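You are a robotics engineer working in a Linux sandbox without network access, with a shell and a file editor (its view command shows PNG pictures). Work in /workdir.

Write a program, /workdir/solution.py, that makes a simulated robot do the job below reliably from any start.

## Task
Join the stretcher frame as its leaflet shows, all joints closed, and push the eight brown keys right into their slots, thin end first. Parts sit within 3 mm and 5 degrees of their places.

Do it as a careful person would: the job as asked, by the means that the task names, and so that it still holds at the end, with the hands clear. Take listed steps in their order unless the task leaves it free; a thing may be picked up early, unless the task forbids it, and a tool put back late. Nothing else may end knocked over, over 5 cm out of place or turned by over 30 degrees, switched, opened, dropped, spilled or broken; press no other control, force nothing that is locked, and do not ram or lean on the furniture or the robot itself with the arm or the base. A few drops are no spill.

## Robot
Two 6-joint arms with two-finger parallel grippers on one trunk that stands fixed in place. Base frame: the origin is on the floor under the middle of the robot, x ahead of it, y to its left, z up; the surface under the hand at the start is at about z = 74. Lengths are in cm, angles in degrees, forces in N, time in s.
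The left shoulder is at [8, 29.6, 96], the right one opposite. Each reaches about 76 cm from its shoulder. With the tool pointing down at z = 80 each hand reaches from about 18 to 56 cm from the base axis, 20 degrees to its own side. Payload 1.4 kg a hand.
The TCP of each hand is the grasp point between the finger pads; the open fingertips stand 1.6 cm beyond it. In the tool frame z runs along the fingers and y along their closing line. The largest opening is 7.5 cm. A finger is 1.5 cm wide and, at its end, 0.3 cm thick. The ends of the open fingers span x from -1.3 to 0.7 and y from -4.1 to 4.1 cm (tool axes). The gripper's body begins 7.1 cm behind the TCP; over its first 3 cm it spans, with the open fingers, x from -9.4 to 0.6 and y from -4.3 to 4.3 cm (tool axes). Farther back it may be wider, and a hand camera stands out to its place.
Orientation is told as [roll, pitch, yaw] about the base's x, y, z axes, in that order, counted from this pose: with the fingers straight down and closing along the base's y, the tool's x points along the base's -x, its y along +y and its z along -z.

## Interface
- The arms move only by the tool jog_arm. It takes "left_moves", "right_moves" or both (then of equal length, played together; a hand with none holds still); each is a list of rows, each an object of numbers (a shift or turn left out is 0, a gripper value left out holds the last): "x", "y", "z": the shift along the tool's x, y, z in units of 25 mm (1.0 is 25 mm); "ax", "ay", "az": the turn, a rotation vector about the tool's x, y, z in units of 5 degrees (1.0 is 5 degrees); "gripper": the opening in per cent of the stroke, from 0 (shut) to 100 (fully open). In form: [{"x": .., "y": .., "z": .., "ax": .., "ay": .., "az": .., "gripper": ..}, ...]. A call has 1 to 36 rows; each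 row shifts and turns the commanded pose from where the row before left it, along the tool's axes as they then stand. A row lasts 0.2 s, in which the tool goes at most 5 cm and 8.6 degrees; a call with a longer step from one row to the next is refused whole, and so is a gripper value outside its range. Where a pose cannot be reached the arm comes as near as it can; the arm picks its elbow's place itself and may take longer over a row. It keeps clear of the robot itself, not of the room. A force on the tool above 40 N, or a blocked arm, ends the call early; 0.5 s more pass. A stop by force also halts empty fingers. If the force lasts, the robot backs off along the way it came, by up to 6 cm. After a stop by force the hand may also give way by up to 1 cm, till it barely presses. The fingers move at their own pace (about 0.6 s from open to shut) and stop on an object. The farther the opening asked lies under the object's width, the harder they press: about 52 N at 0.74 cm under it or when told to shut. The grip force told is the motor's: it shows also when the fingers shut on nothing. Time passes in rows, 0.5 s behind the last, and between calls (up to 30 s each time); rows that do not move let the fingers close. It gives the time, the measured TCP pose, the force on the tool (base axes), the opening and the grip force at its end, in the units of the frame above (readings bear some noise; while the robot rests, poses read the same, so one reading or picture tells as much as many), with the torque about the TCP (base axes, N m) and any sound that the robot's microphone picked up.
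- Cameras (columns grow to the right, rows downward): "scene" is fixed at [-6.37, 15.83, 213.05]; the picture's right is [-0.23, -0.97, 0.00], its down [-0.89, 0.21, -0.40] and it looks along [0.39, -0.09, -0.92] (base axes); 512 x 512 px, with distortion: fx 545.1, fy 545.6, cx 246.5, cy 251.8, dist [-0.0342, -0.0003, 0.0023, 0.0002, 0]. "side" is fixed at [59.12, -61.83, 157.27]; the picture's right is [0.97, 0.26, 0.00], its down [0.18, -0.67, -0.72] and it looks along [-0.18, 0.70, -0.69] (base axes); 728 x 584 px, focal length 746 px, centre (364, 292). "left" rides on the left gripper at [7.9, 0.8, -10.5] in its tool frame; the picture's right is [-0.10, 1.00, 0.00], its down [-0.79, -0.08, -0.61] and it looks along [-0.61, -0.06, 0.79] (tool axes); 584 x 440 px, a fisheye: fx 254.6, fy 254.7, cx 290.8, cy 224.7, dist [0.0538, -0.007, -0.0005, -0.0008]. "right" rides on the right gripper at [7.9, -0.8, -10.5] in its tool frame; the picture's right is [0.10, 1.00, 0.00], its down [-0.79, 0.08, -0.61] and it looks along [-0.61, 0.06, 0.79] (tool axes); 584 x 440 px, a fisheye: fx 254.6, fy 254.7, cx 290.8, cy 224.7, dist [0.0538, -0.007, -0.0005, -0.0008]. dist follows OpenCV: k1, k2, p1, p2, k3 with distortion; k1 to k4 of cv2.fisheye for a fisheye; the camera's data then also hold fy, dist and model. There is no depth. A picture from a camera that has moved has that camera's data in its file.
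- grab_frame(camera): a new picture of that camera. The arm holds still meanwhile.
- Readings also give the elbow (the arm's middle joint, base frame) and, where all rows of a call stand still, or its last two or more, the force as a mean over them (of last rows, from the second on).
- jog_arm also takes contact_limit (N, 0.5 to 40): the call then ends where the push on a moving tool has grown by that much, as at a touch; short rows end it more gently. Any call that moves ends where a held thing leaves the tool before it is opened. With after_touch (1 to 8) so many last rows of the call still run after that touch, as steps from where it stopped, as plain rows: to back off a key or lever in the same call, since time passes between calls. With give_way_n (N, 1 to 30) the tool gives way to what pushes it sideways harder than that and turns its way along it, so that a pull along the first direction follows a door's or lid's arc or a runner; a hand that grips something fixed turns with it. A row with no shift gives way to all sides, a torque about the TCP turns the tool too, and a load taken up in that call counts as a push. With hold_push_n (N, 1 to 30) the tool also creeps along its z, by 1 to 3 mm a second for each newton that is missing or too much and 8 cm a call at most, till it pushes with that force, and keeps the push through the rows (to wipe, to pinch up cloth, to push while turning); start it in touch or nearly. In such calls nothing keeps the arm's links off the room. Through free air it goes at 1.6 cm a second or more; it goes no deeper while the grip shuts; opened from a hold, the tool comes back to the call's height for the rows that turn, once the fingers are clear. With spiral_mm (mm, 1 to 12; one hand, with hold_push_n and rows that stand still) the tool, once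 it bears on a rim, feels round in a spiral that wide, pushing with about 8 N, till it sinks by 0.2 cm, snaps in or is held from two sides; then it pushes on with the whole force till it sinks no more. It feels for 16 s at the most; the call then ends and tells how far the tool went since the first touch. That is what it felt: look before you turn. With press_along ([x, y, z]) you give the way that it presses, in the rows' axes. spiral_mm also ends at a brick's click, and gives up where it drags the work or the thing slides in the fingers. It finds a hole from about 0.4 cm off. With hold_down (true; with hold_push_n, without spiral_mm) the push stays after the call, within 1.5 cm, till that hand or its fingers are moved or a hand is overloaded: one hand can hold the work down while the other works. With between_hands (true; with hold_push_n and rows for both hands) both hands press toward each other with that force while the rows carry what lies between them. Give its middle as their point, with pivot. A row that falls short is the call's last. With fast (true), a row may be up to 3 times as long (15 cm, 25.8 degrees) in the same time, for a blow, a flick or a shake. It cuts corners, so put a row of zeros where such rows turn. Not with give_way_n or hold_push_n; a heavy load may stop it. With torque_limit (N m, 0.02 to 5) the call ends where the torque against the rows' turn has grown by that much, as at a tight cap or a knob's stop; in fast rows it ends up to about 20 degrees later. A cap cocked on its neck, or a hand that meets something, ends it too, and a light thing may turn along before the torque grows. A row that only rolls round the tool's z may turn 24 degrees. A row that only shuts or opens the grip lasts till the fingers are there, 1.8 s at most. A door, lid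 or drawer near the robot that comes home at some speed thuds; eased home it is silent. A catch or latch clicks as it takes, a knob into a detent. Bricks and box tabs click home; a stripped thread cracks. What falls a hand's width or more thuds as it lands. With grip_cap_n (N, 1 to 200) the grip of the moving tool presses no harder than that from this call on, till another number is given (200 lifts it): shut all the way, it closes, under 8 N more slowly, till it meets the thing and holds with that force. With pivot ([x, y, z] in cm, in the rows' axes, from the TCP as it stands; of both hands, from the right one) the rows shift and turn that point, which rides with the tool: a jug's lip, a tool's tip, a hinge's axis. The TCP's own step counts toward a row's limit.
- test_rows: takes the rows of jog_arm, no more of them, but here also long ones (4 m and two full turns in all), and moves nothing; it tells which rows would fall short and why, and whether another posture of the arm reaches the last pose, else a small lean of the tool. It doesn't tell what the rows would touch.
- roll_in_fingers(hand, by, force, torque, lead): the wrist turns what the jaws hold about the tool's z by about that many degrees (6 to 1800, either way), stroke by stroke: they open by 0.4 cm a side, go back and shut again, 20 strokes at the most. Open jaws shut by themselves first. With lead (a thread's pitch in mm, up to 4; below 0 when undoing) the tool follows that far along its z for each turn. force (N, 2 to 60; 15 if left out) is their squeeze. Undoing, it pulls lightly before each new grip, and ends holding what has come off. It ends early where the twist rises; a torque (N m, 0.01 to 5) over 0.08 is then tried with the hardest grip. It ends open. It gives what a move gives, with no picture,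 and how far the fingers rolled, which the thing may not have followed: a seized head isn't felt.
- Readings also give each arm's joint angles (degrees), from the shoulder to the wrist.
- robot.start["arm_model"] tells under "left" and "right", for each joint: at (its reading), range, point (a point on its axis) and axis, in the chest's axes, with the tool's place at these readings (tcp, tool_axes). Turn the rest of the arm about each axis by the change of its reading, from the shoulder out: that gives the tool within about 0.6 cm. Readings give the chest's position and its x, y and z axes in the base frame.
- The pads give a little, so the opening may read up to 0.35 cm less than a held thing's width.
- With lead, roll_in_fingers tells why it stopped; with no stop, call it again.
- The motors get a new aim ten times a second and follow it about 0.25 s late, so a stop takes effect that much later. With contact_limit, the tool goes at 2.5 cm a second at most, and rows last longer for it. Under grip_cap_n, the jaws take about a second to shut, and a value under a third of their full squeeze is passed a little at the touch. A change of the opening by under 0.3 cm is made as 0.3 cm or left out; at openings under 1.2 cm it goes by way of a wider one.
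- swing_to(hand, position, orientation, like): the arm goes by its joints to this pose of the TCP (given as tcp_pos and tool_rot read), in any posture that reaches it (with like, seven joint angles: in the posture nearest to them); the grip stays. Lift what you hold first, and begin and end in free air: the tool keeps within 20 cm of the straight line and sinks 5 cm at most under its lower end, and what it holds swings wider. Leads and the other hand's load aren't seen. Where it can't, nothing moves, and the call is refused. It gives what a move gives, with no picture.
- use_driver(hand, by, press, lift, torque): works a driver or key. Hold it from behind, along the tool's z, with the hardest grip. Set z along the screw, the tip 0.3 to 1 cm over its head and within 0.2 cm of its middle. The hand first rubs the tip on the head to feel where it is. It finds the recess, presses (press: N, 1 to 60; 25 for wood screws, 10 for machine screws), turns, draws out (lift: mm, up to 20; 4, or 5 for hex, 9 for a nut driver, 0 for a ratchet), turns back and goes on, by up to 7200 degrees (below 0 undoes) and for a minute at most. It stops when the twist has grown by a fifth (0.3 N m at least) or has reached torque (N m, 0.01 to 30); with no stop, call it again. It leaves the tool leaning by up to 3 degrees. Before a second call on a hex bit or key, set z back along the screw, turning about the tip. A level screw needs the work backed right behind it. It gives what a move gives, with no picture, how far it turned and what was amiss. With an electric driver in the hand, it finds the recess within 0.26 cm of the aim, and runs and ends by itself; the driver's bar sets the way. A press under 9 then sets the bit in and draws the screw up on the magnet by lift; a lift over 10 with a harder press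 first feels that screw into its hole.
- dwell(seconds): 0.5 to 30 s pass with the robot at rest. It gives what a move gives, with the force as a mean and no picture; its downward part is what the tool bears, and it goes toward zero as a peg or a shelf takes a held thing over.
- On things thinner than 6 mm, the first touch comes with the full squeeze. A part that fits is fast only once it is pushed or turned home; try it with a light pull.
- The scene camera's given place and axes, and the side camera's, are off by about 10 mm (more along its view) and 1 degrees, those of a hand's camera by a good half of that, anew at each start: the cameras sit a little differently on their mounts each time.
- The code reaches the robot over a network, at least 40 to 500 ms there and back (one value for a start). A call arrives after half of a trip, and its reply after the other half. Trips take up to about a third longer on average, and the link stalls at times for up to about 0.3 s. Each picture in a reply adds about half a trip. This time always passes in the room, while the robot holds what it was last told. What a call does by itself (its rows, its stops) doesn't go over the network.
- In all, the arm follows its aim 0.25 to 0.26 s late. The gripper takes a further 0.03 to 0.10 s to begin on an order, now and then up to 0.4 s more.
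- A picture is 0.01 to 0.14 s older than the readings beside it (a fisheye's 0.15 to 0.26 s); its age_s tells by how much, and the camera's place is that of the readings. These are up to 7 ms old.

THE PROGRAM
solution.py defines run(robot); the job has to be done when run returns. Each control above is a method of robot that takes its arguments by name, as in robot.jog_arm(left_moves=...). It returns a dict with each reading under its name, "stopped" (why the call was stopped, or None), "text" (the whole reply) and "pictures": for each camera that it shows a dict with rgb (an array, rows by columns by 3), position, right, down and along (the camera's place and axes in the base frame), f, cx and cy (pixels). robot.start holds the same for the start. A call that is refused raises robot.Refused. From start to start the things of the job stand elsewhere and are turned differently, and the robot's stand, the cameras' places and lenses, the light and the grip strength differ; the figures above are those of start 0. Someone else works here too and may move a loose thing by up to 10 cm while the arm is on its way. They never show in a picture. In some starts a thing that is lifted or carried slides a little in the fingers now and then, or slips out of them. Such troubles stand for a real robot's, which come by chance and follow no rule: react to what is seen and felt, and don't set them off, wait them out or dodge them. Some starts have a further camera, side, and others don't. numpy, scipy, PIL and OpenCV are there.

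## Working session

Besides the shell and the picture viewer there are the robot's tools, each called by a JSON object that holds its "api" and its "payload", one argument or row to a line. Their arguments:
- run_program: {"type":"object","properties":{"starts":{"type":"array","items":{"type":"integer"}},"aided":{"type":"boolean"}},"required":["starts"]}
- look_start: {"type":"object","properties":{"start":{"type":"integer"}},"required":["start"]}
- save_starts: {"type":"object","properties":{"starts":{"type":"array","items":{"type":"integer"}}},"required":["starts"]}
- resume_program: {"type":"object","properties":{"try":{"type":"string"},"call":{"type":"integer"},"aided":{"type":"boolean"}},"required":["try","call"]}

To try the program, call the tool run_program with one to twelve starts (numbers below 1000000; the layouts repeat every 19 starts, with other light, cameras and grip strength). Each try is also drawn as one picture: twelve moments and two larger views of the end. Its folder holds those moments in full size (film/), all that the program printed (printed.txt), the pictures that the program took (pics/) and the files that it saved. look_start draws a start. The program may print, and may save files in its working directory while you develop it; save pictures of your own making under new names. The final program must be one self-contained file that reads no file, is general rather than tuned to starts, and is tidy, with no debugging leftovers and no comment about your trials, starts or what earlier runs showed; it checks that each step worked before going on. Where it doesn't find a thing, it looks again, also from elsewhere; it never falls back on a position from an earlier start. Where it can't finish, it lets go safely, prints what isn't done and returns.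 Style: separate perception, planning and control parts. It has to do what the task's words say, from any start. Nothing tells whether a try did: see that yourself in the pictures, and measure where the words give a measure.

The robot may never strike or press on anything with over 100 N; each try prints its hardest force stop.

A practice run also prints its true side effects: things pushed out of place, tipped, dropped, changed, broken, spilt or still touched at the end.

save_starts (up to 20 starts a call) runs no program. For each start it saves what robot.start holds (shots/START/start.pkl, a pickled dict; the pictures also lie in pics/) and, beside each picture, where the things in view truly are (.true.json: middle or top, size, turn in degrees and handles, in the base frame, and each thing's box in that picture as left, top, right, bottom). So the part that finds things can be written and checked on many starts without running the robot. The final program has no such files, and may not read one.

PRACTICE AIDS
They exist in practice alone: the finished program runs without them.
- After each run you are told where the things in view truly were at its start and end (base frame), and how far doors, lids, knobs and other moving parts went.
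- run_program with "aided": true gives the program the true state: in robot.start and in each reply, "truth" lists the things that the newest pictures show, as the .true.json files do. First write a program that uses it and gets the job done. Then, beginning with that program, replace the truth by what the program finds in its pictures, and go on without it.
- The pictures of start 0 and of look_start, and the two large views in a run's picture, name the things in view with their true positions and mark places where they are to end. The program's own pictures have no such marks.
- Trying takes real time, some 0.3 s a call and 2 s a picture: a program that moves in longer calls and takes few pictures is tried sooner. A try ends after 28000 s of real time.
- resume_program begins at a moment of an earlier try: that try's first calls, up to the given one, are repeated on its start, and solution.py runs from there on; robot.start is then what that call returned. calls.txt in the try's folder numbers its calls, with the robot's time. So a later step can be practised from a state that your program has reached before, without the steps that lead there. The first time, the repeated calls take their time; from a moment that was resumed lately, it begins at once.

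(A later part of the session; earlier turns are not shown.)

```bash
cd /workdir && cat src/30_edges.py src/35_search.py
```

```text
# ======================================================================================
# Perception: fitting shapes to the edges in a picture
# ======================================================================================

# How bright and how red each material looks, on a rough scale.
LOOK_BRIGHT = np.array([0.0, 0.5, -0.4, -0.7, -1.6, -1.6, 0.0])
LOOK_RED = np.array([-1.0, 0.4, 0.3, 1.0, 0.5, 0.0, 0.0])
GAMMA = 1.4        # brings pixel values near to the scale on which the lens blurs


class Body:
    """A shape at a pose."""

    def __init__(self, shape, where, rides=False, traced=True):
        self.shape, self.pose = shape, where
        self.rides = rides          # the pose is told in the camera's frame
        self.traced = traced        # False: it only hides other things
        self.shown = self.matched = 0

    @property
    def share(self):
        """How much of its outline was found in the last picture."""
        return self.matched / max(self.shown, 1)


class View:
    """One picture with its lens and the pose that the camera is believed to have."""

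    def __init__(self, picture, where=None):
        self.rgb = np.asarray(picture["rgb"], np.float32)
        self.focal = np.array([picture["f"], picture.get("fy", picture["f"])], float)
        self.centre = np.array([picture["cx"], picture["cy"]], float)
        self.dist = np.array(picture.get("dist", np.zeros(5)), float)
        self.fisheye = picture.get("model") == "fisheye"
        axes = np.stack([picture["right"], picture["down"], picture["along"]], 1)
        self.told = pose(picture["position"], Rotation.from_matrix(axes).as_matrix())
        self.pose = self.told if where is None else where
        lit = cv2.blur(self.rgb.max(2), (5, 5)) > 9
        self.usable = cv2.erode(cv2.morphologyEx(lit.astype(np.uint8), cv2.MORPH_CLOSE, np.ones((15, 15))),
                                np.ones((13, 13)), borderValue=0) > 0

    def pixels(self, local):
        """Picture points of points in the camera's frame."""
        x, y, z = np.moveaxis(local, -1, 0)
        k = self.dist
        if self.fisheye:
            r = np.hypot(x, y) + 1e-9
            t = np.minimum(np.arctan2(r, z), 1.7)
            t2 = t * t
            scale = t * (1 + t2 * (k[0] + t2 * (k[1] + t2 * (k[2] + t2 * k[3])))) / r
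            u, v = x * scale, y * scale
        else:
            z = np.maximum(z, 1e-3)
            x, y = np.clip(x / z, -1.2, 1.2), np.clip(y / z, -1.2, 1.2)
            r2 = x * x + y * y
            scale = 1 + r2 * (k[0] + r2 * (k[1] + r2 * k[4]))
            u = x * scale + 2 * k[2] * x * y + k[3] * (r2 + 2 * x * x)
            v = y * scale + 2 * k[3] * x * y + k[2] * (r2 + 2 * y * y)
        return np.stack([u, v], -1) * self.focal + self.centre

    def project(self, points):
        return self.pixels(apply(inverse(self.pose), points))

    def inside(self, pixels):
        rows, columns = self.usable.shape
        u = np.clip(np.rint(pixels[..., 0]).astype(int), 0, columns - 1)
        v = np.clip(np.rint(pixels[..., 1]).astype(int), 0, rows - 1)
        return self.usable[v, u]

    def local(self, body):
        return body.pose if body.rides else inverse(self.pose) @ body.pose


def sample(image, pixels):
    """Values of an image at an array of picture points."""
    grid = pixels.reshape(pixels.shape[0], -1, 2).astype(np.float32)
    values = cv2.remap(image, grid, None, cv2.INTER_LINEAR, borderMode=cv2.BORDER_REPLICATE)
    return values.reshape(pixels.shape[:-1] + image.shape[2:])


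def cast(view, bodies, rays):
    """For unit rays in the camera's frame: the distance, body and look of what each one meets."""
    distance = np.full(len(rays), np.inf)
    owner = np.full(len(rays), -1)
    look = np.full(len(rays), BENCH)
    up = view.pose[2, :3]
    for index, body in enumerate(bodies):
        shape, place = body.shape, view.local(body)
        corners = apply(place, shape.corners.reshape(-1, 3))
        middle = corners.mean(0)
        radius = np.linalg.norm(corners - middle, axis=1).max()
        near = np.flatnonzero(np.linalg.norm(np.cross(rays, middle), axis=1) < radius)
        if not len(near):
            continue
        normal = shape.normal @ place[:3, :3].T
        slope = np.einsum("bfk,nk->nbf", normal, rays[near])
        reach = (shape.offset + normal @ place[:3, 3]) / np.where(np.abs(slope) < 1e-9, 1e-9, slope)
        entries = np.where(slope < 0, reach, -np.inf)
        enter, leave = entries.max(2), np.where(slope < 0, np.inf, reach).min(2)
        enter = np.where((enter < leave) & (enter > 0), enter, np.inf)
        block = enter.argmin(1)
        rows = np.arange(len(near))
        first = enter[rows, block]
        material = shape.material[block]
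        upright = normal[block, entries[rows, block].argmax(1)] @ up < 0.5
        material = np.where((material == WOOD) & upright, WOOD_SIDE, material)
        closer = first < distance[near]
        hit = near[closer]
        distance[hit], owner[hit], look[hit] = first[closer], index, material[closer]
    return distance, owner, look


class Outline:
    """The points on edges of the bodies that should show in a view, with the looks on both sides."""

    def __init__(self, view, bodies, pitch=4.0):
        found = []
        for index, body in enumerate(bodies):
            if not body.traced:
                continue
            shape, place = body.shape, view.local(body)
            points = apply(place, shape.points)
            tangents = shape.tangents @ place[:3, :3].T
            facing = (np.einsum("nsk,nk->ns", shape.sides @ place[:3, :3].T, points) < 0).any(1)
            pixels = view.pixels(points)
            along = view.pixels(points + shape.spacing * tangents) - pixels
            every = 2 ** np.clip(np.rint(np.log2(pitch / (np.linalg.norm(along, axis=1) + 1e-6))), 0, 6)
            keep = np.flatnonzero(facing & view.inside(pixels) & ((shape.rank + every // 2) % every == 0))
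            found.append((np.full(len(keep), index), keep, points[keep], tangents[keep], along[keep]))
        body, number, points, tangents, along = (np.concatenate(column) for column in zip(*found))
        depth = np.linalg.norm(points, axis=1)
        across = unit(np.cross(points, tangents)) * (depth / view.focal[0])[:, None]
        normals = unit(along[:, ::-1] * (1, -1))
        normals *= np.sign(((view.pixels(points + across) - view.pixels(points)) * normals).sum(1))[:, None]
        offsets = np.array([-0.3, 0.3, -2.0, 2.0])[:, None, None]
        distance, owner, look = (a.reshape(4, -1) for a in
                                 cast(view, bodies, unit(points + offsets * across).reshape(-1, 3)))
        own = ((owner[:2] == body) & (np.abs(distance[:2] - depth) < 0.02 * depth)).any(0)
        covered = (distance[:2] < 0.98 * depth).any(0) | ((distance[2:] < 0.98 * depth) & (owner[2:] != body)).any(0)
        bright = LOOK_BRIGHT[look[1]] - LOOK_BRIGHT[look[0]]
        red = LOOK_RED[look[1]] - LOOK_RED[look[0]]
        on_bench = (look[:2] == BENCH).any(0) & ~(look[:2] == FINGER).any(0)
        keep = own & ~covered & (look[0] != look[1]) & ~(look == UNKNOWN).any(0)
        self.body, self.number, self.normals = body[keep], number[keep], normals[keep]
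        self.looks = look[:2, keep]
        self.clean = (look[:2] == look[2:]).all(0)[keep]
        self.signature = unit(np.stack([np.where(on_bench, 0.25, 1.0) * bright, red], 1))[keep]

    def points(self, view, bodies):
        """The outline in the camera's frame, at the present poses."""
        out = np.zeros((len(self.body), 3))
        for index in np.unique(self.body):
            mine = self.body == index
            out[mine] = apply(view.local(bodies[index]), bodies[index].shape.points[self.number[mine]])
        return out


def trace(view, outline, pixels, reach):
    """Looks along each normal for the expected step in colour; gives its offset and whether it is there."""
    offsets = np.arange(-reach - 3.0, reach + 3.01, 0.5)
    along = outline.normals[:, ::-1] * (1, -1)
    grid = (pixels[:, None, None] + offsets[None, :, None, None] * outline.normals[:, None, None]
            + np.array([-1.5, -0.5, 0.5, 1.5])[None, None, :, None] * along[:, None, None])
    colour = sample(view.rgb, grid).mean(2)
    logs = np.log(colour + 10)
    bright, red = logs[..., :2].mean(2), 3.5 * (logs[..., 0] - logs[..., 1])
    signal = outline.signature[:, :1] * bright + outline.signature[:, 1:] * red
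    step = (signal[:, 6:] + signal[:, 5:-1] - signal[:, 1:-5] - signal[:, :-6])[:, 3:-3] / 2
    middle = offsets[6:-6]
    peak = np.ones_like(step, bool)
    peak[:, 1:] &= step[:, 1:] >= step[:, :-1]
    peak[:, :-1] &= step[:, :-1] >= step[:, 1:]
    merit = np.sqrt(np.maximum(step, 0)) * peak * (1 - 0.5 * (middle / reach) ** 2)
    best = merit.argmax(1)
    rows = np.arange(len(best))
    found = (step[rows, best] > 0.13) & (best > 0) & (best < len(middle) - 1)
    window = colour[rows[:, None], best[:, None] + 6 + np.arange(-4, 5)] ** GAMMA
    mix = np.stack([window[..., :2].mean(2), 3.0 * (window[..., 0] - window[..., 1])], 2)
    rise = np.einsum("nsk,nk->ns", np.diff(mix, axis=1), mix[:, -1] - mix[:, 0])
    rise = np.maximum(rise - 0.3 * rise.max(1, keepdims=True), 0)
    fine = rise @ (0.5 * np.arange(-3.5, 4)) / (rise.sum(1) + 1e-9)
    return middle[best] + fine, found


def fit(view, bodies, free=(), covariance=None, reaches=(8, 5, 3, 2), start=None):
    """Moves the free things (the view or bodies) until the outlines lie on the picture's edges.

    covariance tells how far they may stray from start, their poses as first believed. Each body is
    told how many of its outline points should show and how many matched. Gives the new covariance
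    and the outline.
    """
    start = start or [thing.pose.copy() for thing in free]
    prior = np.linalg.inv(covariance) if free else np.zeros((0, 0))
    normal = prior
    for reach in reaches:
        outline = Outline(view, bodies, 4.0 if reach < 5 else 7.0)
        if len(outline.body) < 4:
            error, found = np.zeros(len(outline.body)), np.zeros(len(outline.body), bool)
            break
        points = outline.points(view, bodies)
        pixels = view.pixels(points)
        offset, found = trace(view, outline, pixels, reach)
        target = pixels + offset[:, None] * outline.normals
        riding = np.array([body.rides for body in bodies])[outline.body]
        for scale in (0.6 * reach, 0.35 * reach, 0.2 * reach):
            error = ((target - pixels) * outline.normals).sum(1)
            if not free:
                break
            slope = np.stack([((view.pixels(points + 0.01 * e) - pixels) * outline.normals).sum(1) * 100
                              for e in np.eye(3)], 1)
            jacobian = np.zeros((len(points), len(prior)))
            for k, thing in enumerate(free):
                if thing is view:
                    mine, origin, sign, axes = ~riding, 0.0, -1, view.pose[:3, :3]
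                else:
                    mine, origin, sign = outline.body == bodies.index(thing), view.local(thing)[:3, 3], 1
                    axes = np.eye(3) if thing.rides else view.pose[:3, :3]
                jacobian[mine, 6 * k:6 * k + 3] = sign * slope[mine] @ axes.T
                jacobian[mine, 6 * k + 3:6 * k + 6] = sign * np.radians(
                    np.cross(points[mine] - origin, slope[mine]) @ axes.T)
            weight = found * np.where(outline.clean, 1.0, 0.4) / (1 + (error / max(scale, 0.5)) ** 2) ** 2
            weight /= max(0.8, 0.3 * reach) ** 2
            drift = np.concatenate([difference(thing.pose, p) for thing, p in zip(free, start)])
            normal = prior + jacobian.T @ (weight[:, None] * jacobian)
            step = np.linalg.solve(normal, jacobian.T @ (weight * error) - prior @ drift)
            for k, thing in enumerate(free):
                thing.pose = nudged(thing.pose, step[6 * k:6 * k + 6])
            points = outline.points(view, bodies)
            pixels = view.pixels(points)
        outline.target, outline.found = target, found
    good = found & (np.abs(error) < 1.0)
    for index, body in enumerate(bodies):
        body.shown, body.matched = int((outline.body == index).sum()), int(good[outline.body == index].sum())
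    outline.error, outline.good = error, good
    return np.linalg.inv(normal), outline


def ramp(values, low, high):
    return np.clip((values - low) / (high - low), 0, 1)


class Colours:
    """Maps of how much each pixel looks like bench, pale wood or a brown key, judged against the bench's hue."""

    def __init__(self, view):
        smooth = cv2.GaussianBlur(view.rgb, (0, 0), 0.8)
        logs = np.log(smooth + 5)
        red, yellow = logs[..., 0] - logs[..., 1], logs[..., 1] - logs[..., 2]
        green = (red < -0.03) & (yellow > 0) & (smooth[..., 1] > 70) & view.usable
        counts, edges = np.histogram(red[green], np.arange(-0.35, 0, 0.02))
        green &= np.abs(red - edges[counts.argmax()] - 0.01) < 0.04
        if not green.any():
            green = view.usable
        self.red, self.yellow = red - np.median(red[green]), yellow - np.median(yellow[green])
        self.bright = logs[..., 1] - np.median(logs[..., 1][green])
        lit = ramp(smooth.max(2), 25, 50) * view.usable
        self.bench = (lit * ramp(-np.abs(self.red + 0.02), -0.13, -0.07) * ramp(self.yellow, -0.12, -0.06)).astype(np.float32)
        self.wood = (lit * ramp(self.red, 0.05, 0.12) * ramp(self.yellow, -0.06, 0.02)).astype(np.float32)
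        self.key = (lit * ramp(self.red - 0.6 * self.yellow, 0.22, 0.3) * ramp(-self.bright, 0.05, 0.25)).astype(np.float32)


def align(view, colours, bodies, group, spread, pivot):
    """Searches widely for the motion of a group of bodies that makes their outline part wood from bench.

    The group is shifted, and turned about the pivot, within the spread. Gives the motion as a pose.
    """
    outline = Outline(view, bodies, 8.0)
    pairs = np.sort(outline.looks, axis=0)
    use = (pairs[0] == BENCH) & (pairs[1] <= BROWN) & np.array([b in group for b in bodies])[outline.body]
    if use.sum() < 12:
        return np.eye(4)
    points = apply(view.pose, outline.points(view, bodies)[use])
    inward = outline.normals[use] * np.where(outline.looks[0, use] == BENCH, 1, -1)[:, None]
    contrast = colours.wood - colours.bench
    random = np.random.default_rng(0)
    spread = np.maximum(spread, 1e-4)
    steps, width = np.zeros((1, 6)), spread.copy()
    for count, blur in ((1200, 7), (500, 6), (400, 5), (300, 4), (300, 3), (300, 2.5), (200, 2), (200, 2)):
        blur = blur if view.fisheye else max(blur / 2, 1.5)
        image = cv2.GaussianBlur(contrast, (0, 0), blur)
        drawn = steps[random.integers(len(steps), size=count)] + random.normal(size=(count, 6)) * width
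        steps = np.vstack([steps, drawn])
        turns = Rotation.from_rotvec(-steps[:, 3:], degrees=True).as_matrix()
        pixels = view.project((points - pivot) @ turns + pivot + steps[:, None, :3])
        score = (sample(image, pixels + blur * inward) - sample(image, pixels - blur * inward)).mean(1)
        steps = steps[np.argsort(0.003 * ((steps / spread) ** 2).sum(1) - score)[:12]]
        width = width * 0.6
    return pose(pivot + steps[0, :3], rot(steps[0, 3:])) @ pose(-pivot)


# ======================================================================================
# Perception: finding parts anywhere in a picture
# ======================================================================================


def silhouette(view, bodies):
    """The pixels that these bodies cover."""
    mask = np.zeros(view.usable.shape, np.uint8)
    for body in bodies:
        place = view.local(body)
        for corners in body.shape.corners:
            steps = np.linspace(0, 1, 9)[:, None, None]
            points = apply(place, corners[:4] + steps * (corners[4:] - corners[:4]))
            for piece in zip(points, points[1:]):
                piece = np.vstack(piece)
                piece = piece[piece[:, 2] > 0.5]
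                if len(piece) > 2:
                    cv2.fillConvexPoly(mask, cv2.convexHull(np.rint(view.pixels(piece)).astype(np.int32)), 1)
    return mask


def overhead(view, image, xs, ys, z):
    """An image as it lies on a level grid; rows follow x and columns y."""
    points = np.stack(np.broadcast_arrays(xs[:, None], ys[None], z), -1)
    return sample(image.astype(np.float32), view.project(points))


def disc(radius):
    size = 2 * int(round(radius)) + 1
    return cv2.getStructuringElement(cv2.MORPH_ELLIPSE, (size, size))


@functools.cache
def stencil(shape, yaw, step):
    """Weights that are positive on a shape's footprint and negative on a ring around it."""
    corners = apply(flat(0, 0, 0, yaw), shape.corners)[..., 1::-1] / step
    half = int(np.abs(corners).max()) + 5
    inside = np.zeros((2 * half + 1,) * 2, np.uint8)
    for block in corners:
        cv2.fillConvexPoly(inside, cv2.convexHull(np.rint(16 * (block + half)).astype(np.int32)), 1, shift=4)
    ring, core = cv2.dilate(inside, disc(3)) - inside, cv2.erode(inside, disc(1))
    return (core / core.sum() - ring / ring.sum()).astype(np.float32)


def search(view, shape, height, others, centre, radius, count):
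    """Level poses of a shape at this height that the picture bears out, as fitted bodies, the best first.

    Only the square of this radius about the centre is searched; others are the bodies that are accounted for.
    """
    colours, is_key = view.colours, shape.material[0] == BROWN
    length = np.ptp(shape.corners[..., 0])
    step = 0.16 if is_key else 0.33
    xs, ys = (np.arange(c - radius - length / 2, c + radius + length / 2, step) for c in centre[:2])
    image = colours.key if is_key else cv2.morphologyEx(colours.wood, cv2.MORPH_CLOSE, disc(4 if view.fisheye else 1))
    covers = [b for b in others if not is_key or b.shape.material[0] != WOOD]
    hidden = np.maximum(silhouette(view, covers), ~view.usable)
    levels = height + 0.8 * shape.corners[0, :2, 2]
    column = np.min([overhead(view, np.maximum(image, hidden), xs, ys, z) for z in levels], 0)
    unknown = np.min([overhead(view, hidden, xs, ys, z) for z in levels], 0)
    evidence = column * (2 - unknown) - 1
    yaws = np.arange(0, 180, 2 if length > 30 else 6)
    scores = np.array([cv2.filter2D(evidence, -1, stencil(shape, yaw, step)) for yaw in yaws])
    best, found = scores.max(0), []
    scenery = [Body(b.shape, b.pose, b.rides, traced=False) for b in others]
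    for _ in range(count + 2):
        i, j = np.unravel_index(best.argmax(), best.shape)
        score, yaw = best[i, j], yaws[scores[:, i, j].argmax()]
        if score < 0.6:
            break
        near = apply(inverse(flat(xs[i], ys[j], 0, yaw)), np.stack(np.broadcast_arrays(xs[:, None], ys, 0.0), -1))
        best[(np.abs(near[..., 0]) < 0.7 * length) & (np.abs(near[..., 1]) < 0.9 * np.ptp(shape.corners[..., 1]))] = 0
        ends = (0, 180) if is_key else (0,)
        body = max((snapped(view, shape, flat(xs[i], ys[j], height, yaw + end), scenery) for end in ends),
                   key=lambda b: b.merit)
        body.score = score
        found.append(body)
    found = [b for b in found if b.share > 0.6 and b.matched >= 8]
    return sorted(found, key=lambda b: -b.score * b.share)[:count]


def snapped(view, shape, where, scenery, spread=(0.6, 0.6, 0.002, 0.02, 0.02, 4.0)):
    """A body of this shape, moved from a rough pose onto the picture's edges."""
    body = Body(shape, where)
    _, outline = fit(view, [body] + scenery, [body], spread_of(*spread), (12, 8, 5, 3, 2) if view.fisheye else (4, 3, 2, 2))
    body.merit = float(np.mean(outline.good / (1 + (outline.error / 0.4) ** 2))) if body.shown else 0.0
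    return body
```

```bash
cd /workdir && cat src/40_world.py src/50_arm.py
```

```text
# ======================================================================================
# Perception: one Kalman filter over the arms' errors, the fixed camera and the parts
# ======================================================================================

HANDS = ("left", "right")
ON_BENCH = (0.0, 0.0, 0.003, 0.02, 0.02, 0.0)


class Thing(Body):
    """A part that the filter follows. While a hand holds it, grip is its pose in that tool's frame."""

    def __init__(self, kind, shape, where):
        super().__init__(shape, where)
        self.kind = kind
        self.holder = self.grip = self.state = None


class HandModel:
    """Where a tool truly is, as a linear function of unknown joint offsets, sag, play and mounting errors."""

    SPREAD = np.concatenate([[0.8, 0.8, 0.8, 1.6, 1.6, 1.6],      # joint offsets
                             [0.05, 0.06, 0.3, 0.3],              # sag under gravity
                             [0.04] * 6,                          # play
                             [0.15, 0.15, 0.15, 0.3, 0.3, 0.3],   # tool
                             [1.0, 1.0, 0.3, 0.2, 0.2, 0.9],      # arm's base
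                             [0.06, 0.06],                        # link lengths
                             [0.05, 0.05, 0.04, 0.1, 0.1, 0.1]])  # what changes from place to place

    def __init__(self, kinematics):
        self.kinematics = kinematics
        self.values = np.zeros(len(self.SPREAD))
        self.values[10:16] = -0.06
        self.play = np.zeros(6)
        self.joints = self.reading = self.state = None
        self.mount = None
        self.opening = 7.5

    def follow(self, joints):
        """Notes on which side of its play each joint lies."""
        if self.joints is not None:
            self.play = np.clip(self.play + (joints - self.joints) / 0.1, -1, 1)
        self.joints = joints

    def effects(self, reading, joints):
        _, axes, points = self.kinematics.forward(joints)
        tcp, matrix = reading[:3, 3], reading[:3, :3]
        turns = np.vstack([np.radians(np.cross(axes, tcp - points).T), axes.T])
        loads = (((points[1] + points[2]) / 2, 1.3, 1), ((points[2] + points[3]) / 2, 1.0, 2),
                 (points[4], 0.6, 3), (apply(reading, (-4, 0, -10)), 1.0, 5))
        torque = [sum(mass * axes[j] @ np.cross(centre - points[j], -0.0981 * UP)
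                      for centre, mass, last in loads if j <= last) for j in range(1, 5)]
        links = np.vstack([unit(np.diff(points[1:4], axis=0)).T, np.zeros((3, 2))])
        return np.hstack([turns, turns[:, 1:5] * torque, turns * self.play, both(matrix),
                          lever(tcp - points[0]), links, np.eye(6)])

    @property
    def tool(self):
        return nudged(self.reading, self.effects(self.reading, self.joints) @ self.values)

    def reading_for(self, tool):
        """The reading at which the tool will truly have this pose, and its joint angles (None: out of reach)."""
        reading, joints = tool, self.joints
        for _ in range(3):
            solved = self.kinematics.solve(reading)
            joints = joints if solved is None else solved
            reading = nudged(tool, -self.effects(reading, joints) @ self.values)
        return reading, self.kinematics.solve(reading)

    def bulk(self):
        """Rough shapes of the whole arm, to know what it hides from other cameras."""
        _, _, points = self.kinematics.forward(self.joints)
        tool = self.tool
        bodies = [Body(gripper_shape(round(self.opening, 1), 0.3), tool, traced=False),
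                  Body(WRIST_SHAPE, tool, traced=False)]
        for a, b in zip(points[1:3], points[2:4]):
            x = unit(b - a)
            y = unit(np.cross(UP, x))
            bodies.append(Body(LINK_SHAPE, pose((a + b) / 2, np.stack([x, y, np.cross(x, y)], 1)), traced=False))
        return bodies


WRIST_SHAPE = Shape([(box(-11, 2, -6, 6, -28, -12) + box(0, 10, -2.5, 2.5, -16, -8.5), UNKNOWN)], 5.0)
LINK_SHAPE = Shape([(box(-17, 17, -4.5, 4.5, -5, 5), UNKNOWN)], 5.0)


class World:
    """What is believed about the arms and the parts, with one joint covariance."""

    def __init__(self, start):
        self.covariance = np.zeros((0, 0))
        chest = pose(start["chest position"], Rotation.from_matrix(np.array(start["chest axes"]).T).as_matrix())
        self.hands = {name: HandModel(Kinematics(start["arm_model"][name], chest)) for name in HANDS}
        for hand in self.hands.values():
            hand.state = self.extend(spread_of(*hand.SPREAD))
        self.scene_pose = View(start["pictures"]["scene"]).told
        self.scene_state = self.extend(spread_of(0.8, 0.8, 1.3, 0.7, 0.7, 0.7))
        self.things = []
        self.read(start)

    def extend(self, block):
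        old, new = len(self.covariance), len(block)
        self.covariance = np.pad(self.covariance, (0, new))
        self.covariance[old:, old:] = block
        return slice(old, old + new)

    def add(self, thing, spread):
        thing.state = self.extend(spread_of(*spread))
        self.things.append(thing)
        return thing

    def read(self, readings):
        """Takes in the readings after a move."""
        for name, hand in self.hands.items():
            turn = Rotation.from_euler("xyz", readings[name + "_tool_rot"], degrees=True).as_matrix()
            reading = pose(readings[name + "_tcp_pos"], turn @ TOOL_DOWN)
            if hand.reading is not None:
                step = difference(reading, hand.reading)
                kept = np.exp(-norm(step[:3]) / 8 - norm(step[3:]) / 25)
                local = slice(hand.state.stop - 6, hand.state.stop)
                hand.values[-6:] *= kept
                self.covariance[local] *= kept
                self.covariance[:, local] *= kept
                self.covariance[local, local] += (1 - kept ** 2) * spread_of(*hand.SPREAD[-6:])
            joints = hand.kinematics.solve(reading)
            if joints is None or hand.kinematics.margin(joints) < 0:
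                joints = np.array(readings[name + "_joint angles"])[hand.kinematics.used]
            hand.reading, hand.opening = reading, readings[name + "_grip_width"]
            hand.follow(joints)
        self.carry()

    def carry(self):
        for thing in self.things:
            if thing.holder:
                thing.pose = thing.holder.tool @ thing.grip

    def through_hand(self, hand, point):
        """How the state moves a frame that rides on a tool."""
        rows = np.zeros((6, len(self.covariance)))
        rows[:, hand.state] = lever(point - hand.tool[:3, 3]) @ hand.effects(hand.reading, hand.joints)
        return rows

    def dependence(self, thing):
        """How the state moves a thing."""
        if thing.holder is None:
            return np.eye(len(self.covariance))[thing.state]
        rows = self.through_hand(thing.holder, thing.pose[:3, 3])
        rows[:, thing.state] = both(thing.holder.tool[:3, :3])
        return rows

    def deviation(self, thing):
        rows = self.dependence(thing)
        return np.sqrt(np.diag(rows @ self.covariance @ rows.T))

    def restate(self, thing, rows):
        change = np.eye(len(self.covariance))
        change[thing.state] = rows
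        self.covariance = change @ self.covariance @ change.T

    def attach(self, things, hand):
        for thing in things:
            rows = self.dependence(thing) - self.through_hand(hand, thing.pose[:3, 3])
            self.restate(thing, both(hand.tool[:3, :3].T) @ rows)
            thing.holder, thing.grip = hand, inverse(hand.tool) @ thing.pose

    def detach(self, things):
        for thing in things:
            if thing.holder:
                self.restate(thing, self.dependence(thing))
                thing.holder = thing.grip = None

    def loosen(self, things, spread, frame=None):
        """The things may have moved together by this spread, told in a frame (else about their middle)."""
        if frame is None:
            frame = pose(np.mean([t.pose[:3, 3] for t in things], 0))
        effect = np.zeros((len(self.covariance), 6))
        for thing in things:
            axes = thing.holder.tool[:3, :3].T if thing.holder else np.eye(3)
            effect[thing.state] = both(axes) @ lever(thing.pose[:3, 3] - frame[:3, 3]) @ both(frame[:3, :3])
        self.covariance += effect @ spread_of(*spread) @ effect.T

    def put(self, thing, where, spread):
        """Forgets what was known of a loose thing's pose and takes this one."""
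        self.covariance[thing.state] = self.covariance[:, thing.state] = 0
        self.covariance[thing.state, thing.state] = spread_of(*spread)
        thing.pose, thing.holder, thing.grip = where, None, None

    def correct(self, step):
        for hand in self.hands.values():
            hand.values += step[hand.state]
        self.scene_pose = nudged(self.scene_pose, step[self.scene_state])
        for thing in self.things:
            if thing.holder:
                thing.grip = nudged(thing.grip, step[thing.state])
            else:
                thing.pose = nudged(thing.pose, step[thing.state])
        self.carry()

    def measure(self, rows, surprise, spread):
        """Takes in a direct measurement: rows times the state's error is surprise."""
        gain = self.covariance @ rows.T @ np.linalg.inv(rows @ self.covariance @ rows.T + spread_of(*spread))
        self.covariance = self.covariance - gain @ rows @ self.covariance
        self.correct(gain @ surprise)

    def rest(self, things, height=BAR_Z):
        """These things lie level at this height."""
        for thing in things:
            level = flat(*thing.pose[:2, 3], height, yaw_of(thing.pose))
            self.measure(self.dependence(thing)[2:5], difference(level, thing.pose)[2:5], (0.005, 0.05, 0.05))

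    def calibrate_mount(self, name, picture):
        """Finds how the hand's camera sits on the tool from the outline of the fingers."""
        hand, view = self.hands[name], View(picture)
        fingers = Body(gripper_shape(round(hand.opening, 1)), inverse(view.told) @ hand.reading, rides=True)
        nominal = fingers.pose
        if hand.mount is not None:
            fingers.pose = inverse(hand.mount)
        fit(view, [fingers], [fingers], spread_of(0.5, 0.5, 0.7, 0.3, 0.3, 0.3),
            (25, 15, 8, 4, 2, 2) if hand.mount is None else (6, 4, 2, 2), [nominal])
        hand.mount = inverse(fingers.pose)
        return fingers.share

    def view_of(self, camera, picture):
        """The view, how the state moves its camera, and the bodies that only hide things from it."""
        covers = [b for name, hand in self.hands.items() if name != camera for b in hand.bulk()]
        if camera not in self.hands:
            return View(picture, self.scene_pose), np.eye(len(self.covariance))[self.scene_state], covers
        hand = self.hands[camera]
        view = View(picture, hand.tool @ hand.mount)
        own = Body(gripper_shape(round(hand.opening, 1), 0.05), inverse(hand.mount), rides=True, traced=False)
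        return view, self.through_hand(hand, view.pose[:3, 3]), covers + [own]

    def observe(self, camera, picture):
        """Takes in a picture. Gives the view and the things that should show in it but aren't where believed."""
        view, camera_rows, covers = self.view_of(camera, picture)
        believed = {thing: thing.pose for thing in [view] + self.things}
        colours = Colours(view)
        bodies = self.things + covers
        sway = np.sqrt(np.diag(camera_rows @ self.covariance @ camera_rows.T))
        if sway[3:].max() > 0.5 and self.things:
            pivot = self.hands[camera].tool[:3, 3] if view.fisheye else view.pose[:3, 3]
            loose = [thing for thing in self.things if not thing.holder]
            view.pose = inverse(align(view, colours, bodies, loose, 1.3 * sway, pivot)) @ view.pose
        aligned = view.pose
        counts = np.bincount(Outline(view, bodies).body, minlength=len(bodies))
        seen = [thing for thing, count in zip(self.things, counts) if count >= 6]
        astray = []
        for thing in self.things:
            thing.traced = thing in seen
        while seen:
            free = [view] + seen
            rows = np.vstack([camera_rows] + [self.dependence(thing) for thing in seen])
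            blur = 1.0 if view.fisheye else 4.0
            noise = np.concatenate([(0.01, 0.01, 0.01, 0.03, 0.03, 0.03)] +
                                   [blur * np.array((0.012, 0.012, 0.008, 0.08, 0.08, 0.08))] * len(seen))
            prior = rows @ self.covariance @ rows.T + spread_of(*noise)
            reaches = (12, 8, 5, 3, 2) if view.fisheye else (5, 3, 2, 2)
            after, view.outline = fit(view, bodies, free, prior, reaches, [believed[thing] for thing in free])
            step = np.concatenate([difference(thing.pose, believed[thing]) for thing in free])
            for thing in seen:
                thing.pose = believed[thing]
            poor = [thing for thing in seen if thing.share < 0.55 and thing.shown >= 6]
            if not poor:
                gain = self.covariance @ rows.T @ np.linalg.inv(prior)
                self.covariance = self.covariance - gain @ (prior - after) @ gain.T
                self.covariance = (self.covariance + self.covariance.T) / 2
                self.correct(gain @ step)
                break
            tally = {thing: (thing.shown, thing.matched) for thing in poor}
            astray += tally.items()
            seen = [thing for thing in seen if thing not in poor]
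            view.pose = aligned
            for thing in poor:
                thing.traced = False
        for thing in self.things:
            if thing not in seen:
                thing.shown = thing.matched = 0
            thing.traced = True
        for thing, counts in astray:
            thing.shown, thing.matched = counts
        view.colours, view.bodies = colours, bodies
        return view, [thing for thing, _ in astray]


# ======================================================================================
# Control
# ======================================================================================

FULL_OPENING = 7.5


class Arm:
    """Moves one tool to true poses; it keeps track of the pose that the motors are told to hold."""

    def __init__(self, robot, world, name):
        self.robot, self.world, self.name = robot, world, name
        self.model = world.hands[name]
        self.command = self.model.reading
        self.force = np.zeros(3)
        self.stopped = None

    @property
    def tool(self):
        return self.model.tool

    @property
    def opening(self):
        return self.model.opening

    def send(self, rows, **options):
        """Plays rows; gives False if the arm stopped early or fell short."""
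        for first in range(0, len(rows), 36):
            reply = self.robot.jog_arm(**{self.name + "_moves": rows[first:first + 36]}, **options)
            self.world.read(reply)
            self.force = np.array(reply[self.name + "_ft_force"])
            self.stopped = reply["stopped"] or next((key for key in reply if "out of reach" in key), None)
            if self.stopped:
                self.command = self.model.reading
                return False
        return True

    def play(self, commands, speed, turn, still=0, **options):
        """Takes the command smoothly through a list of poses, at most speed cm and turn degrees a row."""
        knots = [self.command] + commands
        steps = [difference(b, a) for a, b in zip(knots, knots[1:])]
        marks = np.cumsum([0] + [max(norm(s[:3]) / speed, norm(s[3:]) / turn, 1e-6) for s in steps])
        count = int(np.ceil(marks[-1] + min(marks[-1], 3.0)))
        pace = np.minimum(np.minimum(np.arange(1, count + 1), np.arange(count, 0, -1)), 4.0)
        rows, last = [], self.command
        for mark in np.cumsum(pace) / pace.sum() * marks[-1]:
            k = min(np.searchsorted(marks, mark), len(steps)) - 1
            now = nudged(knots[k], steps[k] * (mark - marks[k]) / (marks[k + 1] - marks[k]))
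            local = inverse(last) @ now
            values = np.r_[local[:3, 3] / 2.5, rot_vector(local[:3, :3]) / 5.0]
            rows.append(dict(zip(("x", "y", "z", "ax", "ay", "az"), map(float, values))))
            last = now
        self.command = commands[-1]
        return self.send(rows + [{"x": 0.0}] * still, **options)

    def move(self, *tools, speed=3.0, turn=7.0, **options):
        """Goes through true tool poses on straight lines."""
        return self.play([self.model.reading_for(tool)[0] for tool in tools], speed, turn, **options)

    def nudge(self, step, speed=1.0, **options):
        """Shifts and turns the command by a step in the base frame."""
        return self.play([nudged(self.command, np.r_[step, np.zeros(6 - len(step))])], speed, 3.0, **options)

    def settle(self, tool, shift=0.06, turn=0.3, tries=4):
        """Works off what the joints' friction leaves between the tool and this pose."""
        for _ in range(tries):
            left = difference(tool, self.tool)
            if norm(left[:3]) < shift and norm(left[3:]) < turn:
                return True
            if not self.nudge(0.9 * left):
                return False
        return False

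    def grip(self, opening, force=200.0):
        """Sets the opening; with opening 0 it squeezes with that force."""
        row = {"gripper": float(100 * np.clip(opening / FULL_OPENING, 0, 1))}
        self.send([row] + [{"x": 0.0}] * (5 if force < 200 else 1), grip_cap_n=float(force))
        return self.opening
```

```bash
cd /workdir && cat dev/devtools.py dev/exlib.py dev/lib.py && cat dev/ex11.py dev/ex13.py dev/ex14.py
```

```text
import pickle,time,json,io,os,sys,traceback
np.set_printoptions(precision=2,suppress=True,linewidth=200)
LOG=open('log.txt','w',buffering=1)
def say(*a): print(*a,file=LOG)
def true_pose(t):
    n=t['name'];x,y,z=t['centre'];a=t['yaw']
    if n=='stamped stretcher bar': return 'long',flat(x,y,BAR_Z,a+180)
    if n=='long stretcher bar': return 'long',flat(x,y,BAR_Z,a+180)
    if n=='short stretcher bar': return 'short',flat(x,y,BAR_Z,a-90)
    if n=='cross brace': return 'brace',flat(x,y,BAR_Z,a+90)
    if n=='canvas key': return 'key',flat(x,y,75.87,a+90)
    if n=='key rest': return 'rack',flat(x,y,74,a+90)
    return None,None
class Spy:
    def __init__(s,robot): s.robot=robot;s.n=0;s.start=robot.start;s.Refused=robot.Refused;s.last=robot.start;s.truth=None
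    def __getattr__(s,name):
        f=getattr(s.robot,name)
        def g(**k):
            s.n+=1;r=f(**k);s.truth=r.get('truth') or s.truth
            if name=='jog_arm':
                s.last=r;h='left' if 'left_moves' in k else 'right'
                extra=[l for l in r['text'].split('\n') if not l.startswith(('left_','right_','chest','clock','left joints','right joints'))]
                say(f"   #{s.n} {h[0]} n={len(k[h+'_moves'])} t={r['clock']} p={r[h+'_tcp_pos']} r={r[h+'_tool_rot']} F={r[h+'_ft_force']} w={r[h+'_grip_width']} g={r[h+'_grip_force']}",{a:b for a,b in k.items() if 'moves' not in a} or '',extra or '')
            return r
        return g
def dump(view,name):
    im=cv2.resize(view.rgb.astype(np.uint8)[...,::-1],None,fx=2,fy=2,interpolation=cv2.INTER_CUBIC)
    o=getattr(view,'outline',None)
    if o is not None and hasattr(o,'target'):
        for p,k in zip(o.target-o.error[:,None]*o.normals,o.good):
            cv2.circle(im,tuple(np.rint(((p+.5)*2-.5)*16).astype(int).tolist()),14,(255,0,0) if k else (0,0,255),-1,cv2.LINE_AA,4)
    os.makedirs('fit',exist_ok=True);cv2.imwrite(f'fit/{name}.jpg',im)
def pp(p): 
    e=Rotation.from_matrix(p[:3,:3]).as_euler('xyz',degrees=True);return f'[{p[0,3]:.2f} {p[1,3]:.2f} {p[2,3]:.2f} | {e[0]:.1f} {e[1]:.1f} {e[2]:.1f}]'
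class _P(pickle.Pickler):
    def persistent_id(s,o):
        if isinstance(o,Spy): return ('robot',)
        if isinstance(o,type) and globals().get(o.__name__) is o and o.__module__==World.__module__: return ('g',o.__name__)
class _U(pickle.Unpickler):
    def persistent_load(s,p): return s.robot if p[0]=='robot' else globals()[p[1]]
def checkpoint(robot,name,state):
    os.makedirs('ck',exist_ok=True)
    with open(f'ck/{robot.n:04d}_{name}.pkl','wb') as f: _P(f).dump((robot.n,state))
def restore(robot,path):
    u=_U(open(path,'rb'));u.robot=robot;robot.n,state=u.load();return state
def down(p,yaw,lean=(0,0,0)): return pose(p,rot(lean)@rot((0,0,yaw))@TOOL_DOWN)
def looker(robot,W):
    def look(h,fix=True):
        t=time.time();pic=robot.grab_frame(camera=h)['pictures'][h];v,bad=W.observe(h,pic)
        for b in bad:
            if fix and not b.holder and b.kind!='key' and b.share<.2 and b.shown>40 and len(bad)<3:
                c=[p for k,p in map(true_pose,robot.truth) if k==b.kind and all(norm(p[:2,3]-o.pose[:2,3])>1.5 for o in W.things if o is not b and o.kind==k)]
                if c: W.put(b,min(c,key=lambda p:norm(p[:2,3]-b.pose[:2,3])),(.1,.1,.003,.02,.02,.7));say('REFOUND',b.kind,pp(b.pose));v,bad=W.observe(h,pic);break
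        dump(v,f'{robot.n:03d}_{h}')
        say(f'look {robot.n} {h}',[(t.kind[0],t.matched,t.shown) for t in W.things if t.shown and (t.kind!='key' or t.holder)],'bad',[b.kind for b in bad],f'{time.time()-t:.1f}s')
    return look
def leaned(arm,p,rel,lean):
    b=arm.model.kinematics.base;az=np.degrees(np.arctan2(p[1]-b[1],p[0]-b[0]))
    return pose(p,rot((0,0,az))@rot((0,-lean,0))@rot((0,0,rel))@TOOL_DOWN)
import glob,os,pickle,json,sys,time
def source(upto='99'):
    return ''.join(open(f).read() for f in sorted(glob.glob('/workdir/src/*.py')) if os.path.basename(f)[:2]<=upto)
exec(compile(source(os.environ.get('UPTO','99')),'solution','exec'))
def draw(view,bodies,outline=None,sc=2,crop=None):
    im=cv2.resize(view.rgb.astype(np.uint8)[...,::-1],None,fx=sc,fy=sc,interpolation=cv2.INTER_CUBIC)
    o=outline or Outline(view,bodies)
    px=view.pixels(o.points(view,bodies))
    g=getattr(o,'good',np.ones(len(px),bool))
    for p,k in zip(px,g):
        cv2.circle(im,tuple(np.rint(((p+.5)*sc-.5)*16).astype(int).tolist()),16,(255,0,0) if k else (0,0,255),-1,cv2.LINE_AA,4)
    if crop: im=im[crop[1]*sc:crop[3]*sc,crop[0]*sc:crop[2]*sc]
    return im
def grid(ims,cols):
    H=max(i.shape[0] for i in ims);W=max(i.shape[1] for i in ims)
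    ims=[cv2.copyMakeBorder(i,0,H-i.shape[0],0,W-i.shape[1],0) for i in ims]
    while len(ims)%cols: ims.append(np.zeros_like(ims[0]))
    return np.vstack([np.hstack(ims[i:i+cols]) for i in range(0,len(ims),cols)])
def true_pose(t):
    n=t['name'];x,y,z=t['centre'];a=t['yaw']
    if n in('stamped stretcher bar','long stretcher bar'): return 'long',flat(x,y,BAR_Z,a+180)
    if n=='short stretcher bar': return 'short',flat(x,y,BAR_Z,a-90)
    if n=='cross brace': return 'brace',flat(x,y,BAR_Z,a+90)
    if n=='canvas key': return 'key',flat(x,y,75.87,a+90)
    if n=='key rest': return 'rack',flat(x,y,74,a+90)
    return None,None
def read_pose(r,h): return pose(r[h+'_tcp_pos'],Rotation.from_euler('xyz',r[h+'_tool_rot'],degrees=True).as_matrix()@TOOL_DOWN)
np.set_printoptions(precision=2,suppress=True,linewidth=170)
def run(robot):
    robot=Spy(robot);W,A,long,short,F=restore(robot,'/workdir/runs/010_start14/ck/0142_pressed.pkl');L,R=A['left'],A['right'];look=looker(robot,W)
    key=[t for t in W.things if t.kind=='key'][0]
    def tk(): return min((t['centre'] for t in robot.truth if t['name']=='canvas key'),key=lambda c:norm(c-key.pose[:3,3]))
    def tl(): return [(t['centre'],t['yaw']) for t in robot.truth if t['name']=='long stretcher bar']
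    G=pose((-2.1,0,1.6-0.2),rot((0,0,180))@TOOL_DOWN)
    def pick(G):
        R.grip(3.2);R.move(shifted(key.pose@G,(0,0,3)));look('right');T=shifted(key.pose@G,(0,0,.9));R.move(T,speed=1);R.settle(T,.1,.6);look('right');R.nudge(difference(key.pose@G,R.tool)[:3],speed=.3);R.settle(key.pose@G,.08,.6);say('err',difference(R.tool,key.pose@G),pp(key.pose),tk())
        R.grip(0,12);W.attach([key],R.model);W.loosen([key],(.05,.1,.03,1,1,3),R.tool)
        R.move(shifted(R.tool,(0,0,3)),speed=1);look('right');say('held',pp(key.grip),pp(key.pose),tk())
    pick(G)
    P=flat(41,-4,74.33,180)
    R.move(shifted(P@inverse(key.grip),(0,0,4)));R.move(P@inverse(key.grip),speed=1);R.settle(P@inverse(key.grip),.1,1);R.grip(3.2);W.detach([key]);W.loosen([key],(.1,.1,.1,2,2,3));W.rest([key],74.25)
    G=pose((-2.1,0,1.6-0.17),rot((0,0,180))@TOOL_DOWN)
    pick(G)
    def kgoal(depth,z=0): return long.pose@flat(LONG_SLOT_AT*np.sign(-long.pose[1,0]),1.6+KEY_HALF-depth,z,-90)
    def krel(): return pp(inverse(kgoal(0))@key.pose),pp(key.pose),tk(),tl()
    R.move(kgoal(-1.2,2)@inverse(key.grip));R.move(kgoal(-1.2)@inverse(key.grip),speed=1);look('right');say('krel',krel())
    R.grip(0,3);look('right');say('krel',krel())
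    checkpoint(robot,'kaim',(W,A,long,short,F,key))
    def lk():
        W.loosen([long],(.2,.1,0,0,0,1));W.loosen([short],(.2,.1,0,0,0,1));W.loosen([key],(.05,.02,.05,.5,2,.5),R.tool);look('right');say('krel',krel(),pp(key.grip))
    def wiggle(d,length,amp=.17,per=.16):
        c=R.command;n=int(round(abs(length)/per))
        cmds=[shifted(c,d*length*(i+1)/n+UP*amp*(-1)**i) for i in range(n-1)]+[shifted(c,d*length)]
        R.play(cmds,.15,3)
    for off in (0,.15,-.15,.3,-.3):
        say('OFFSET',off)
        d=kgoal(0)[:3,0]
        for i in range(2):
            e=difference(kgoal(-.35,off),key.pose);tip=apply(kgoal(-.35,off),(KEY_HALF,0,0))-apply(key.pose,(KEY_HALF,0,0))
            R.nudge(np.r_[tip,0,0,0.7*e[5]]*.9,speed=.3)
        look('right');say('aim',krel())
        wiggle(d,1.3);lk();wiggle(d,1.1);lk()
        wiggle(-d,1.5);lk();wiggle(-d,1.5);lk()
def skewed(part,b,s,a,o,width,rel):
    side=np.sign((part.pose[:3,3]-b)@part.pose[:3,1])
    ar=np.radians(a);t=np.array([np.sin(ar),-np.cos(ar)]);c=np.array([np.cos(ar),np.sin(ar)])
    E=np.array([width/2,1.7]);tip=E@t+o;P=np.array([-width/2,(-width/2*t[0]-tip)/-t[1]])
    q=(E@c+P@c)/2*c+(tip-1.6)*t
    G=pose((s,side*q[0],q[1]),rot((side*a,0,0))@rot((0,0,rel))@TOOL_DOWN)
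    return G,(E-P)@c
def run(robot):
    robot=Spy(robot);robot.truth=robot.start['truth'];W=World(robot.start);A={h:Arm(robot,W,h) for h in HANDS};L,R=A['left'],A['right'];look=looker(robot,W)
    SH=dict(long=long_shape(),short=short_shape(3.2,1),brace=short_shape(2.6,0),key=key_shape(),rack=rack_shape())
    for h in HANDS: say(W.calibrate_mount(h,robot.start['pictures'][h]))
    L.move(down((18,52,97),0));R.move(down((18,-52,97),0))
    robot.grab_frame(camera='scene')
    for t in robot.truth:
        k,p=true_pose(t)
        if k: W.add(Thing(k,SH[k],p),(.1,.1,.003,.02,.02,.5))
    far=max((t for t in W.things if t.kind in('long','short')),key=lambda t:t.pose[0,3])
    name={'long':'stamped stretcher bar','short':'short stretcher bar','brace':'cross brace'}[far.kind]
    def tr(): return [(t['centre'],t['yaw'],t['size']) for t in robot.truth if t['name']==name][:1]
    h='left';a=A[h];b=a.model.kinematics.base
    p=far.pose[:3,3];out=unit((p-b)*(1,1,0))
    for r,z,rel,ln in((25,16,0,0),(20,12,60,15),(14,10,-60,30),(8,8,0,40)): a.move(leaned(a,p-out*r+UP*z,rel,ln));look(h)
    for ang,o in (((20,.8),(30,.7),(36,.4)) if far.kind=='long' else ((37,.35),(37,.35))):
        s=0 if far.kind=='long' else 4*np.sign((b-far.pose[:3,3])@far.pose[:3,0])
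        c=[skewed(far,b,s,ang,o,3.2,rel) for rel in (0,180)]
        G,w=max(c,key=lambda g:a.model.kinematics.margin(a.model.reading_for(far.pose@g[0])[1])+ (0))
        say('ANG',ang,w,a.model.reading_for(far.pose@G)[1])
        a.grip(w+.7);a.move(far.pose@G@pose((0,0,-4))@pose()+np.outer((0,0,2,0),(0,0,0,1)));look(h);T=far.pose@G@pose((0,0,-2.5));a.move(T,speed=1);a.settle(T,.1,1);look(h)
        a.move(far.pose@G,speed=.7);a.settle(far.pose@G,.1,1,2);say('err',difference(a.tool,far.pose@G))
        a.grip(0,15);W.attach([far],a.model);W.loosen([far],(.1,.2,.1,6,1,1),far.pose);look(h,False);say(pp(far.pose),tr())
        a.nudge(UP*2);W.loosen([far],(.1,.1,.1,4,2,1),far.pose);look(h,False);say(pp(far.pose),tr())
        a.grip(0);W.loosen([far],(.1,.1,.1,4,2,1),far.pose);look(h,False);say(pp(far.pose),tr())
        a.nudge(-out*(1 if far.kind=='long' else 3));robot.dwell(seconds=5);W.loosen([far],(.1,.1,.1,4,2,1),far.pose);look(h,False);say(pp(far.pose),tr())
        T=flat(*far.pose[:2,3],BAR_Z+.1,yaw_of(far.pose))@inverse(far.grip);a.move(T,speed=.7);a.grip(w+.7);W.detach([far]);W.loosen([far],(.2,.3,.3,5,2,1),far.pose);W.rest([far])
        a.move(a.tool@pose((0,0,-4)));look(h);say(pp(far.pose),tr())
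def run(robot):
    robot=Spy(robot);robot.truth=robot.start['truth'];W=World(robot.start);A={h:Arm(robot,W,h) for h in HANDS};L,R=A['left'],A['right'];look=looker(robot,W)
    SH=dict(long=long_shape(),short=short_shape(3.2,1),brace=short_shape(2.6,0),key=key_shape(),rack=rack_shape())
    for h in HANDS: say(W.calibrate_mount(h,robot.start['pictures'][h]))
    L.move(down((18,52,97),0));R.move(down((18,-52,97),0))
    robot.grab_frame(camera='scene')
    for t in robot.truth:
        k,p=true_pose(t)
        if k: W.add(Thing(k,SH[k],p),(.1,.1,.003,.02,.02,.5))
    far=max((t for t in W.things if t.kind in('long','short')),key=lambda t:t.pose[0,3])
    name={'long':'stamped stretcher bar','short':'short stretcher bar','brace':'cross brace'}[far.kind]
    def tr(): return [(t['centre'],t['yaw'],t['size']) for t in robot.truth if t['name']==name][:1]
    h='left' if far.pose[1,3]>0 else 'right';a=A[h];b=a.model.kinematics.base;K=a.model.kinematics
    p=far.pose[:3,3];out=unit((p-b)*(1,1,0))
    for r,z,rel,ln in((28,16,0,0),(20,12,60,15),(14,10,-60,30),(8,8,0,40)): a.move(leaned(a,p-out*r+UP*z,rel,ln));look(h)
    a.grip(5);a.move(leaned(a,p-out*5+UP*4.5,-90,45));look(h);a.grip(0)
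    def hook(s,half,top,lean,rel):
        side=np.sign((far.pose[:3,3]-b)@far.pose[:3,1]);E=apply(far.pose,(s,side*half,top))
        T=leaned(a,E,rel,lean);low=-np.sign(T[2,1])
        return shifted(T,-T[:3,:3]@(0.1,low*.45,1.6-1.0)),-side*far.pose[:3,1]
    for rnd in range(3):
        sg=np.sign((b-far.pose[:3,3])@far.pose[:3,0]);best=None
        for s,half,top in ([(sg*s,1.6,1.7) for s in (0,6,12)] if far.kind=='long' else [(0,1.6,1.7),(sg*5.5,1.6,1.7),(sg*8.3,1.1,.5)]):
            for lean in range(30,70,2):
                T,pull=hook(s,half,top,lean,-90)
                j=a.model.reading_for(shifted(T,-pull*.3))[1]
                if j is not None and j[2]>=40:
                    c=lean+abs(s)*.3
                    if best is None or c<best[0]: best=(c,s,half,top,lean)
                    break
        say('BEST',best)
        if best is None: break
        T,pull=hook(*best[1:],-90)
        a.move(shifted(T,UP*3.5+pull*3));look(h);T,pull=hook(*best[1:],-90);a.move(shifted(T,UP*1.2),speed=1);a.settle(shifted(T,UP*1.2),.15,1,2);look(h);say(pp(far.pose),tr(),a.model.joints)
        a.nudge(-UP*1.2,speed=.5);a.nudge(-UP*1.3+pull*.5,speed=.4)
        robot.grab_frame(camera=h);say(tr())
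        for i in range(3):
            a.nudge(pull*1.5,speed=.6);robot.grab_frame(camera=h);say(tr())
        a.nudge(UP*4);robot.grab_frame(camera=h);say(tr())
        W.put(far,[true_pose(t)[1] for t in robot.truth if t['name']==name and t['centre'][0]>55][0],(.1,.1,.003,.02,.02,.7))
```

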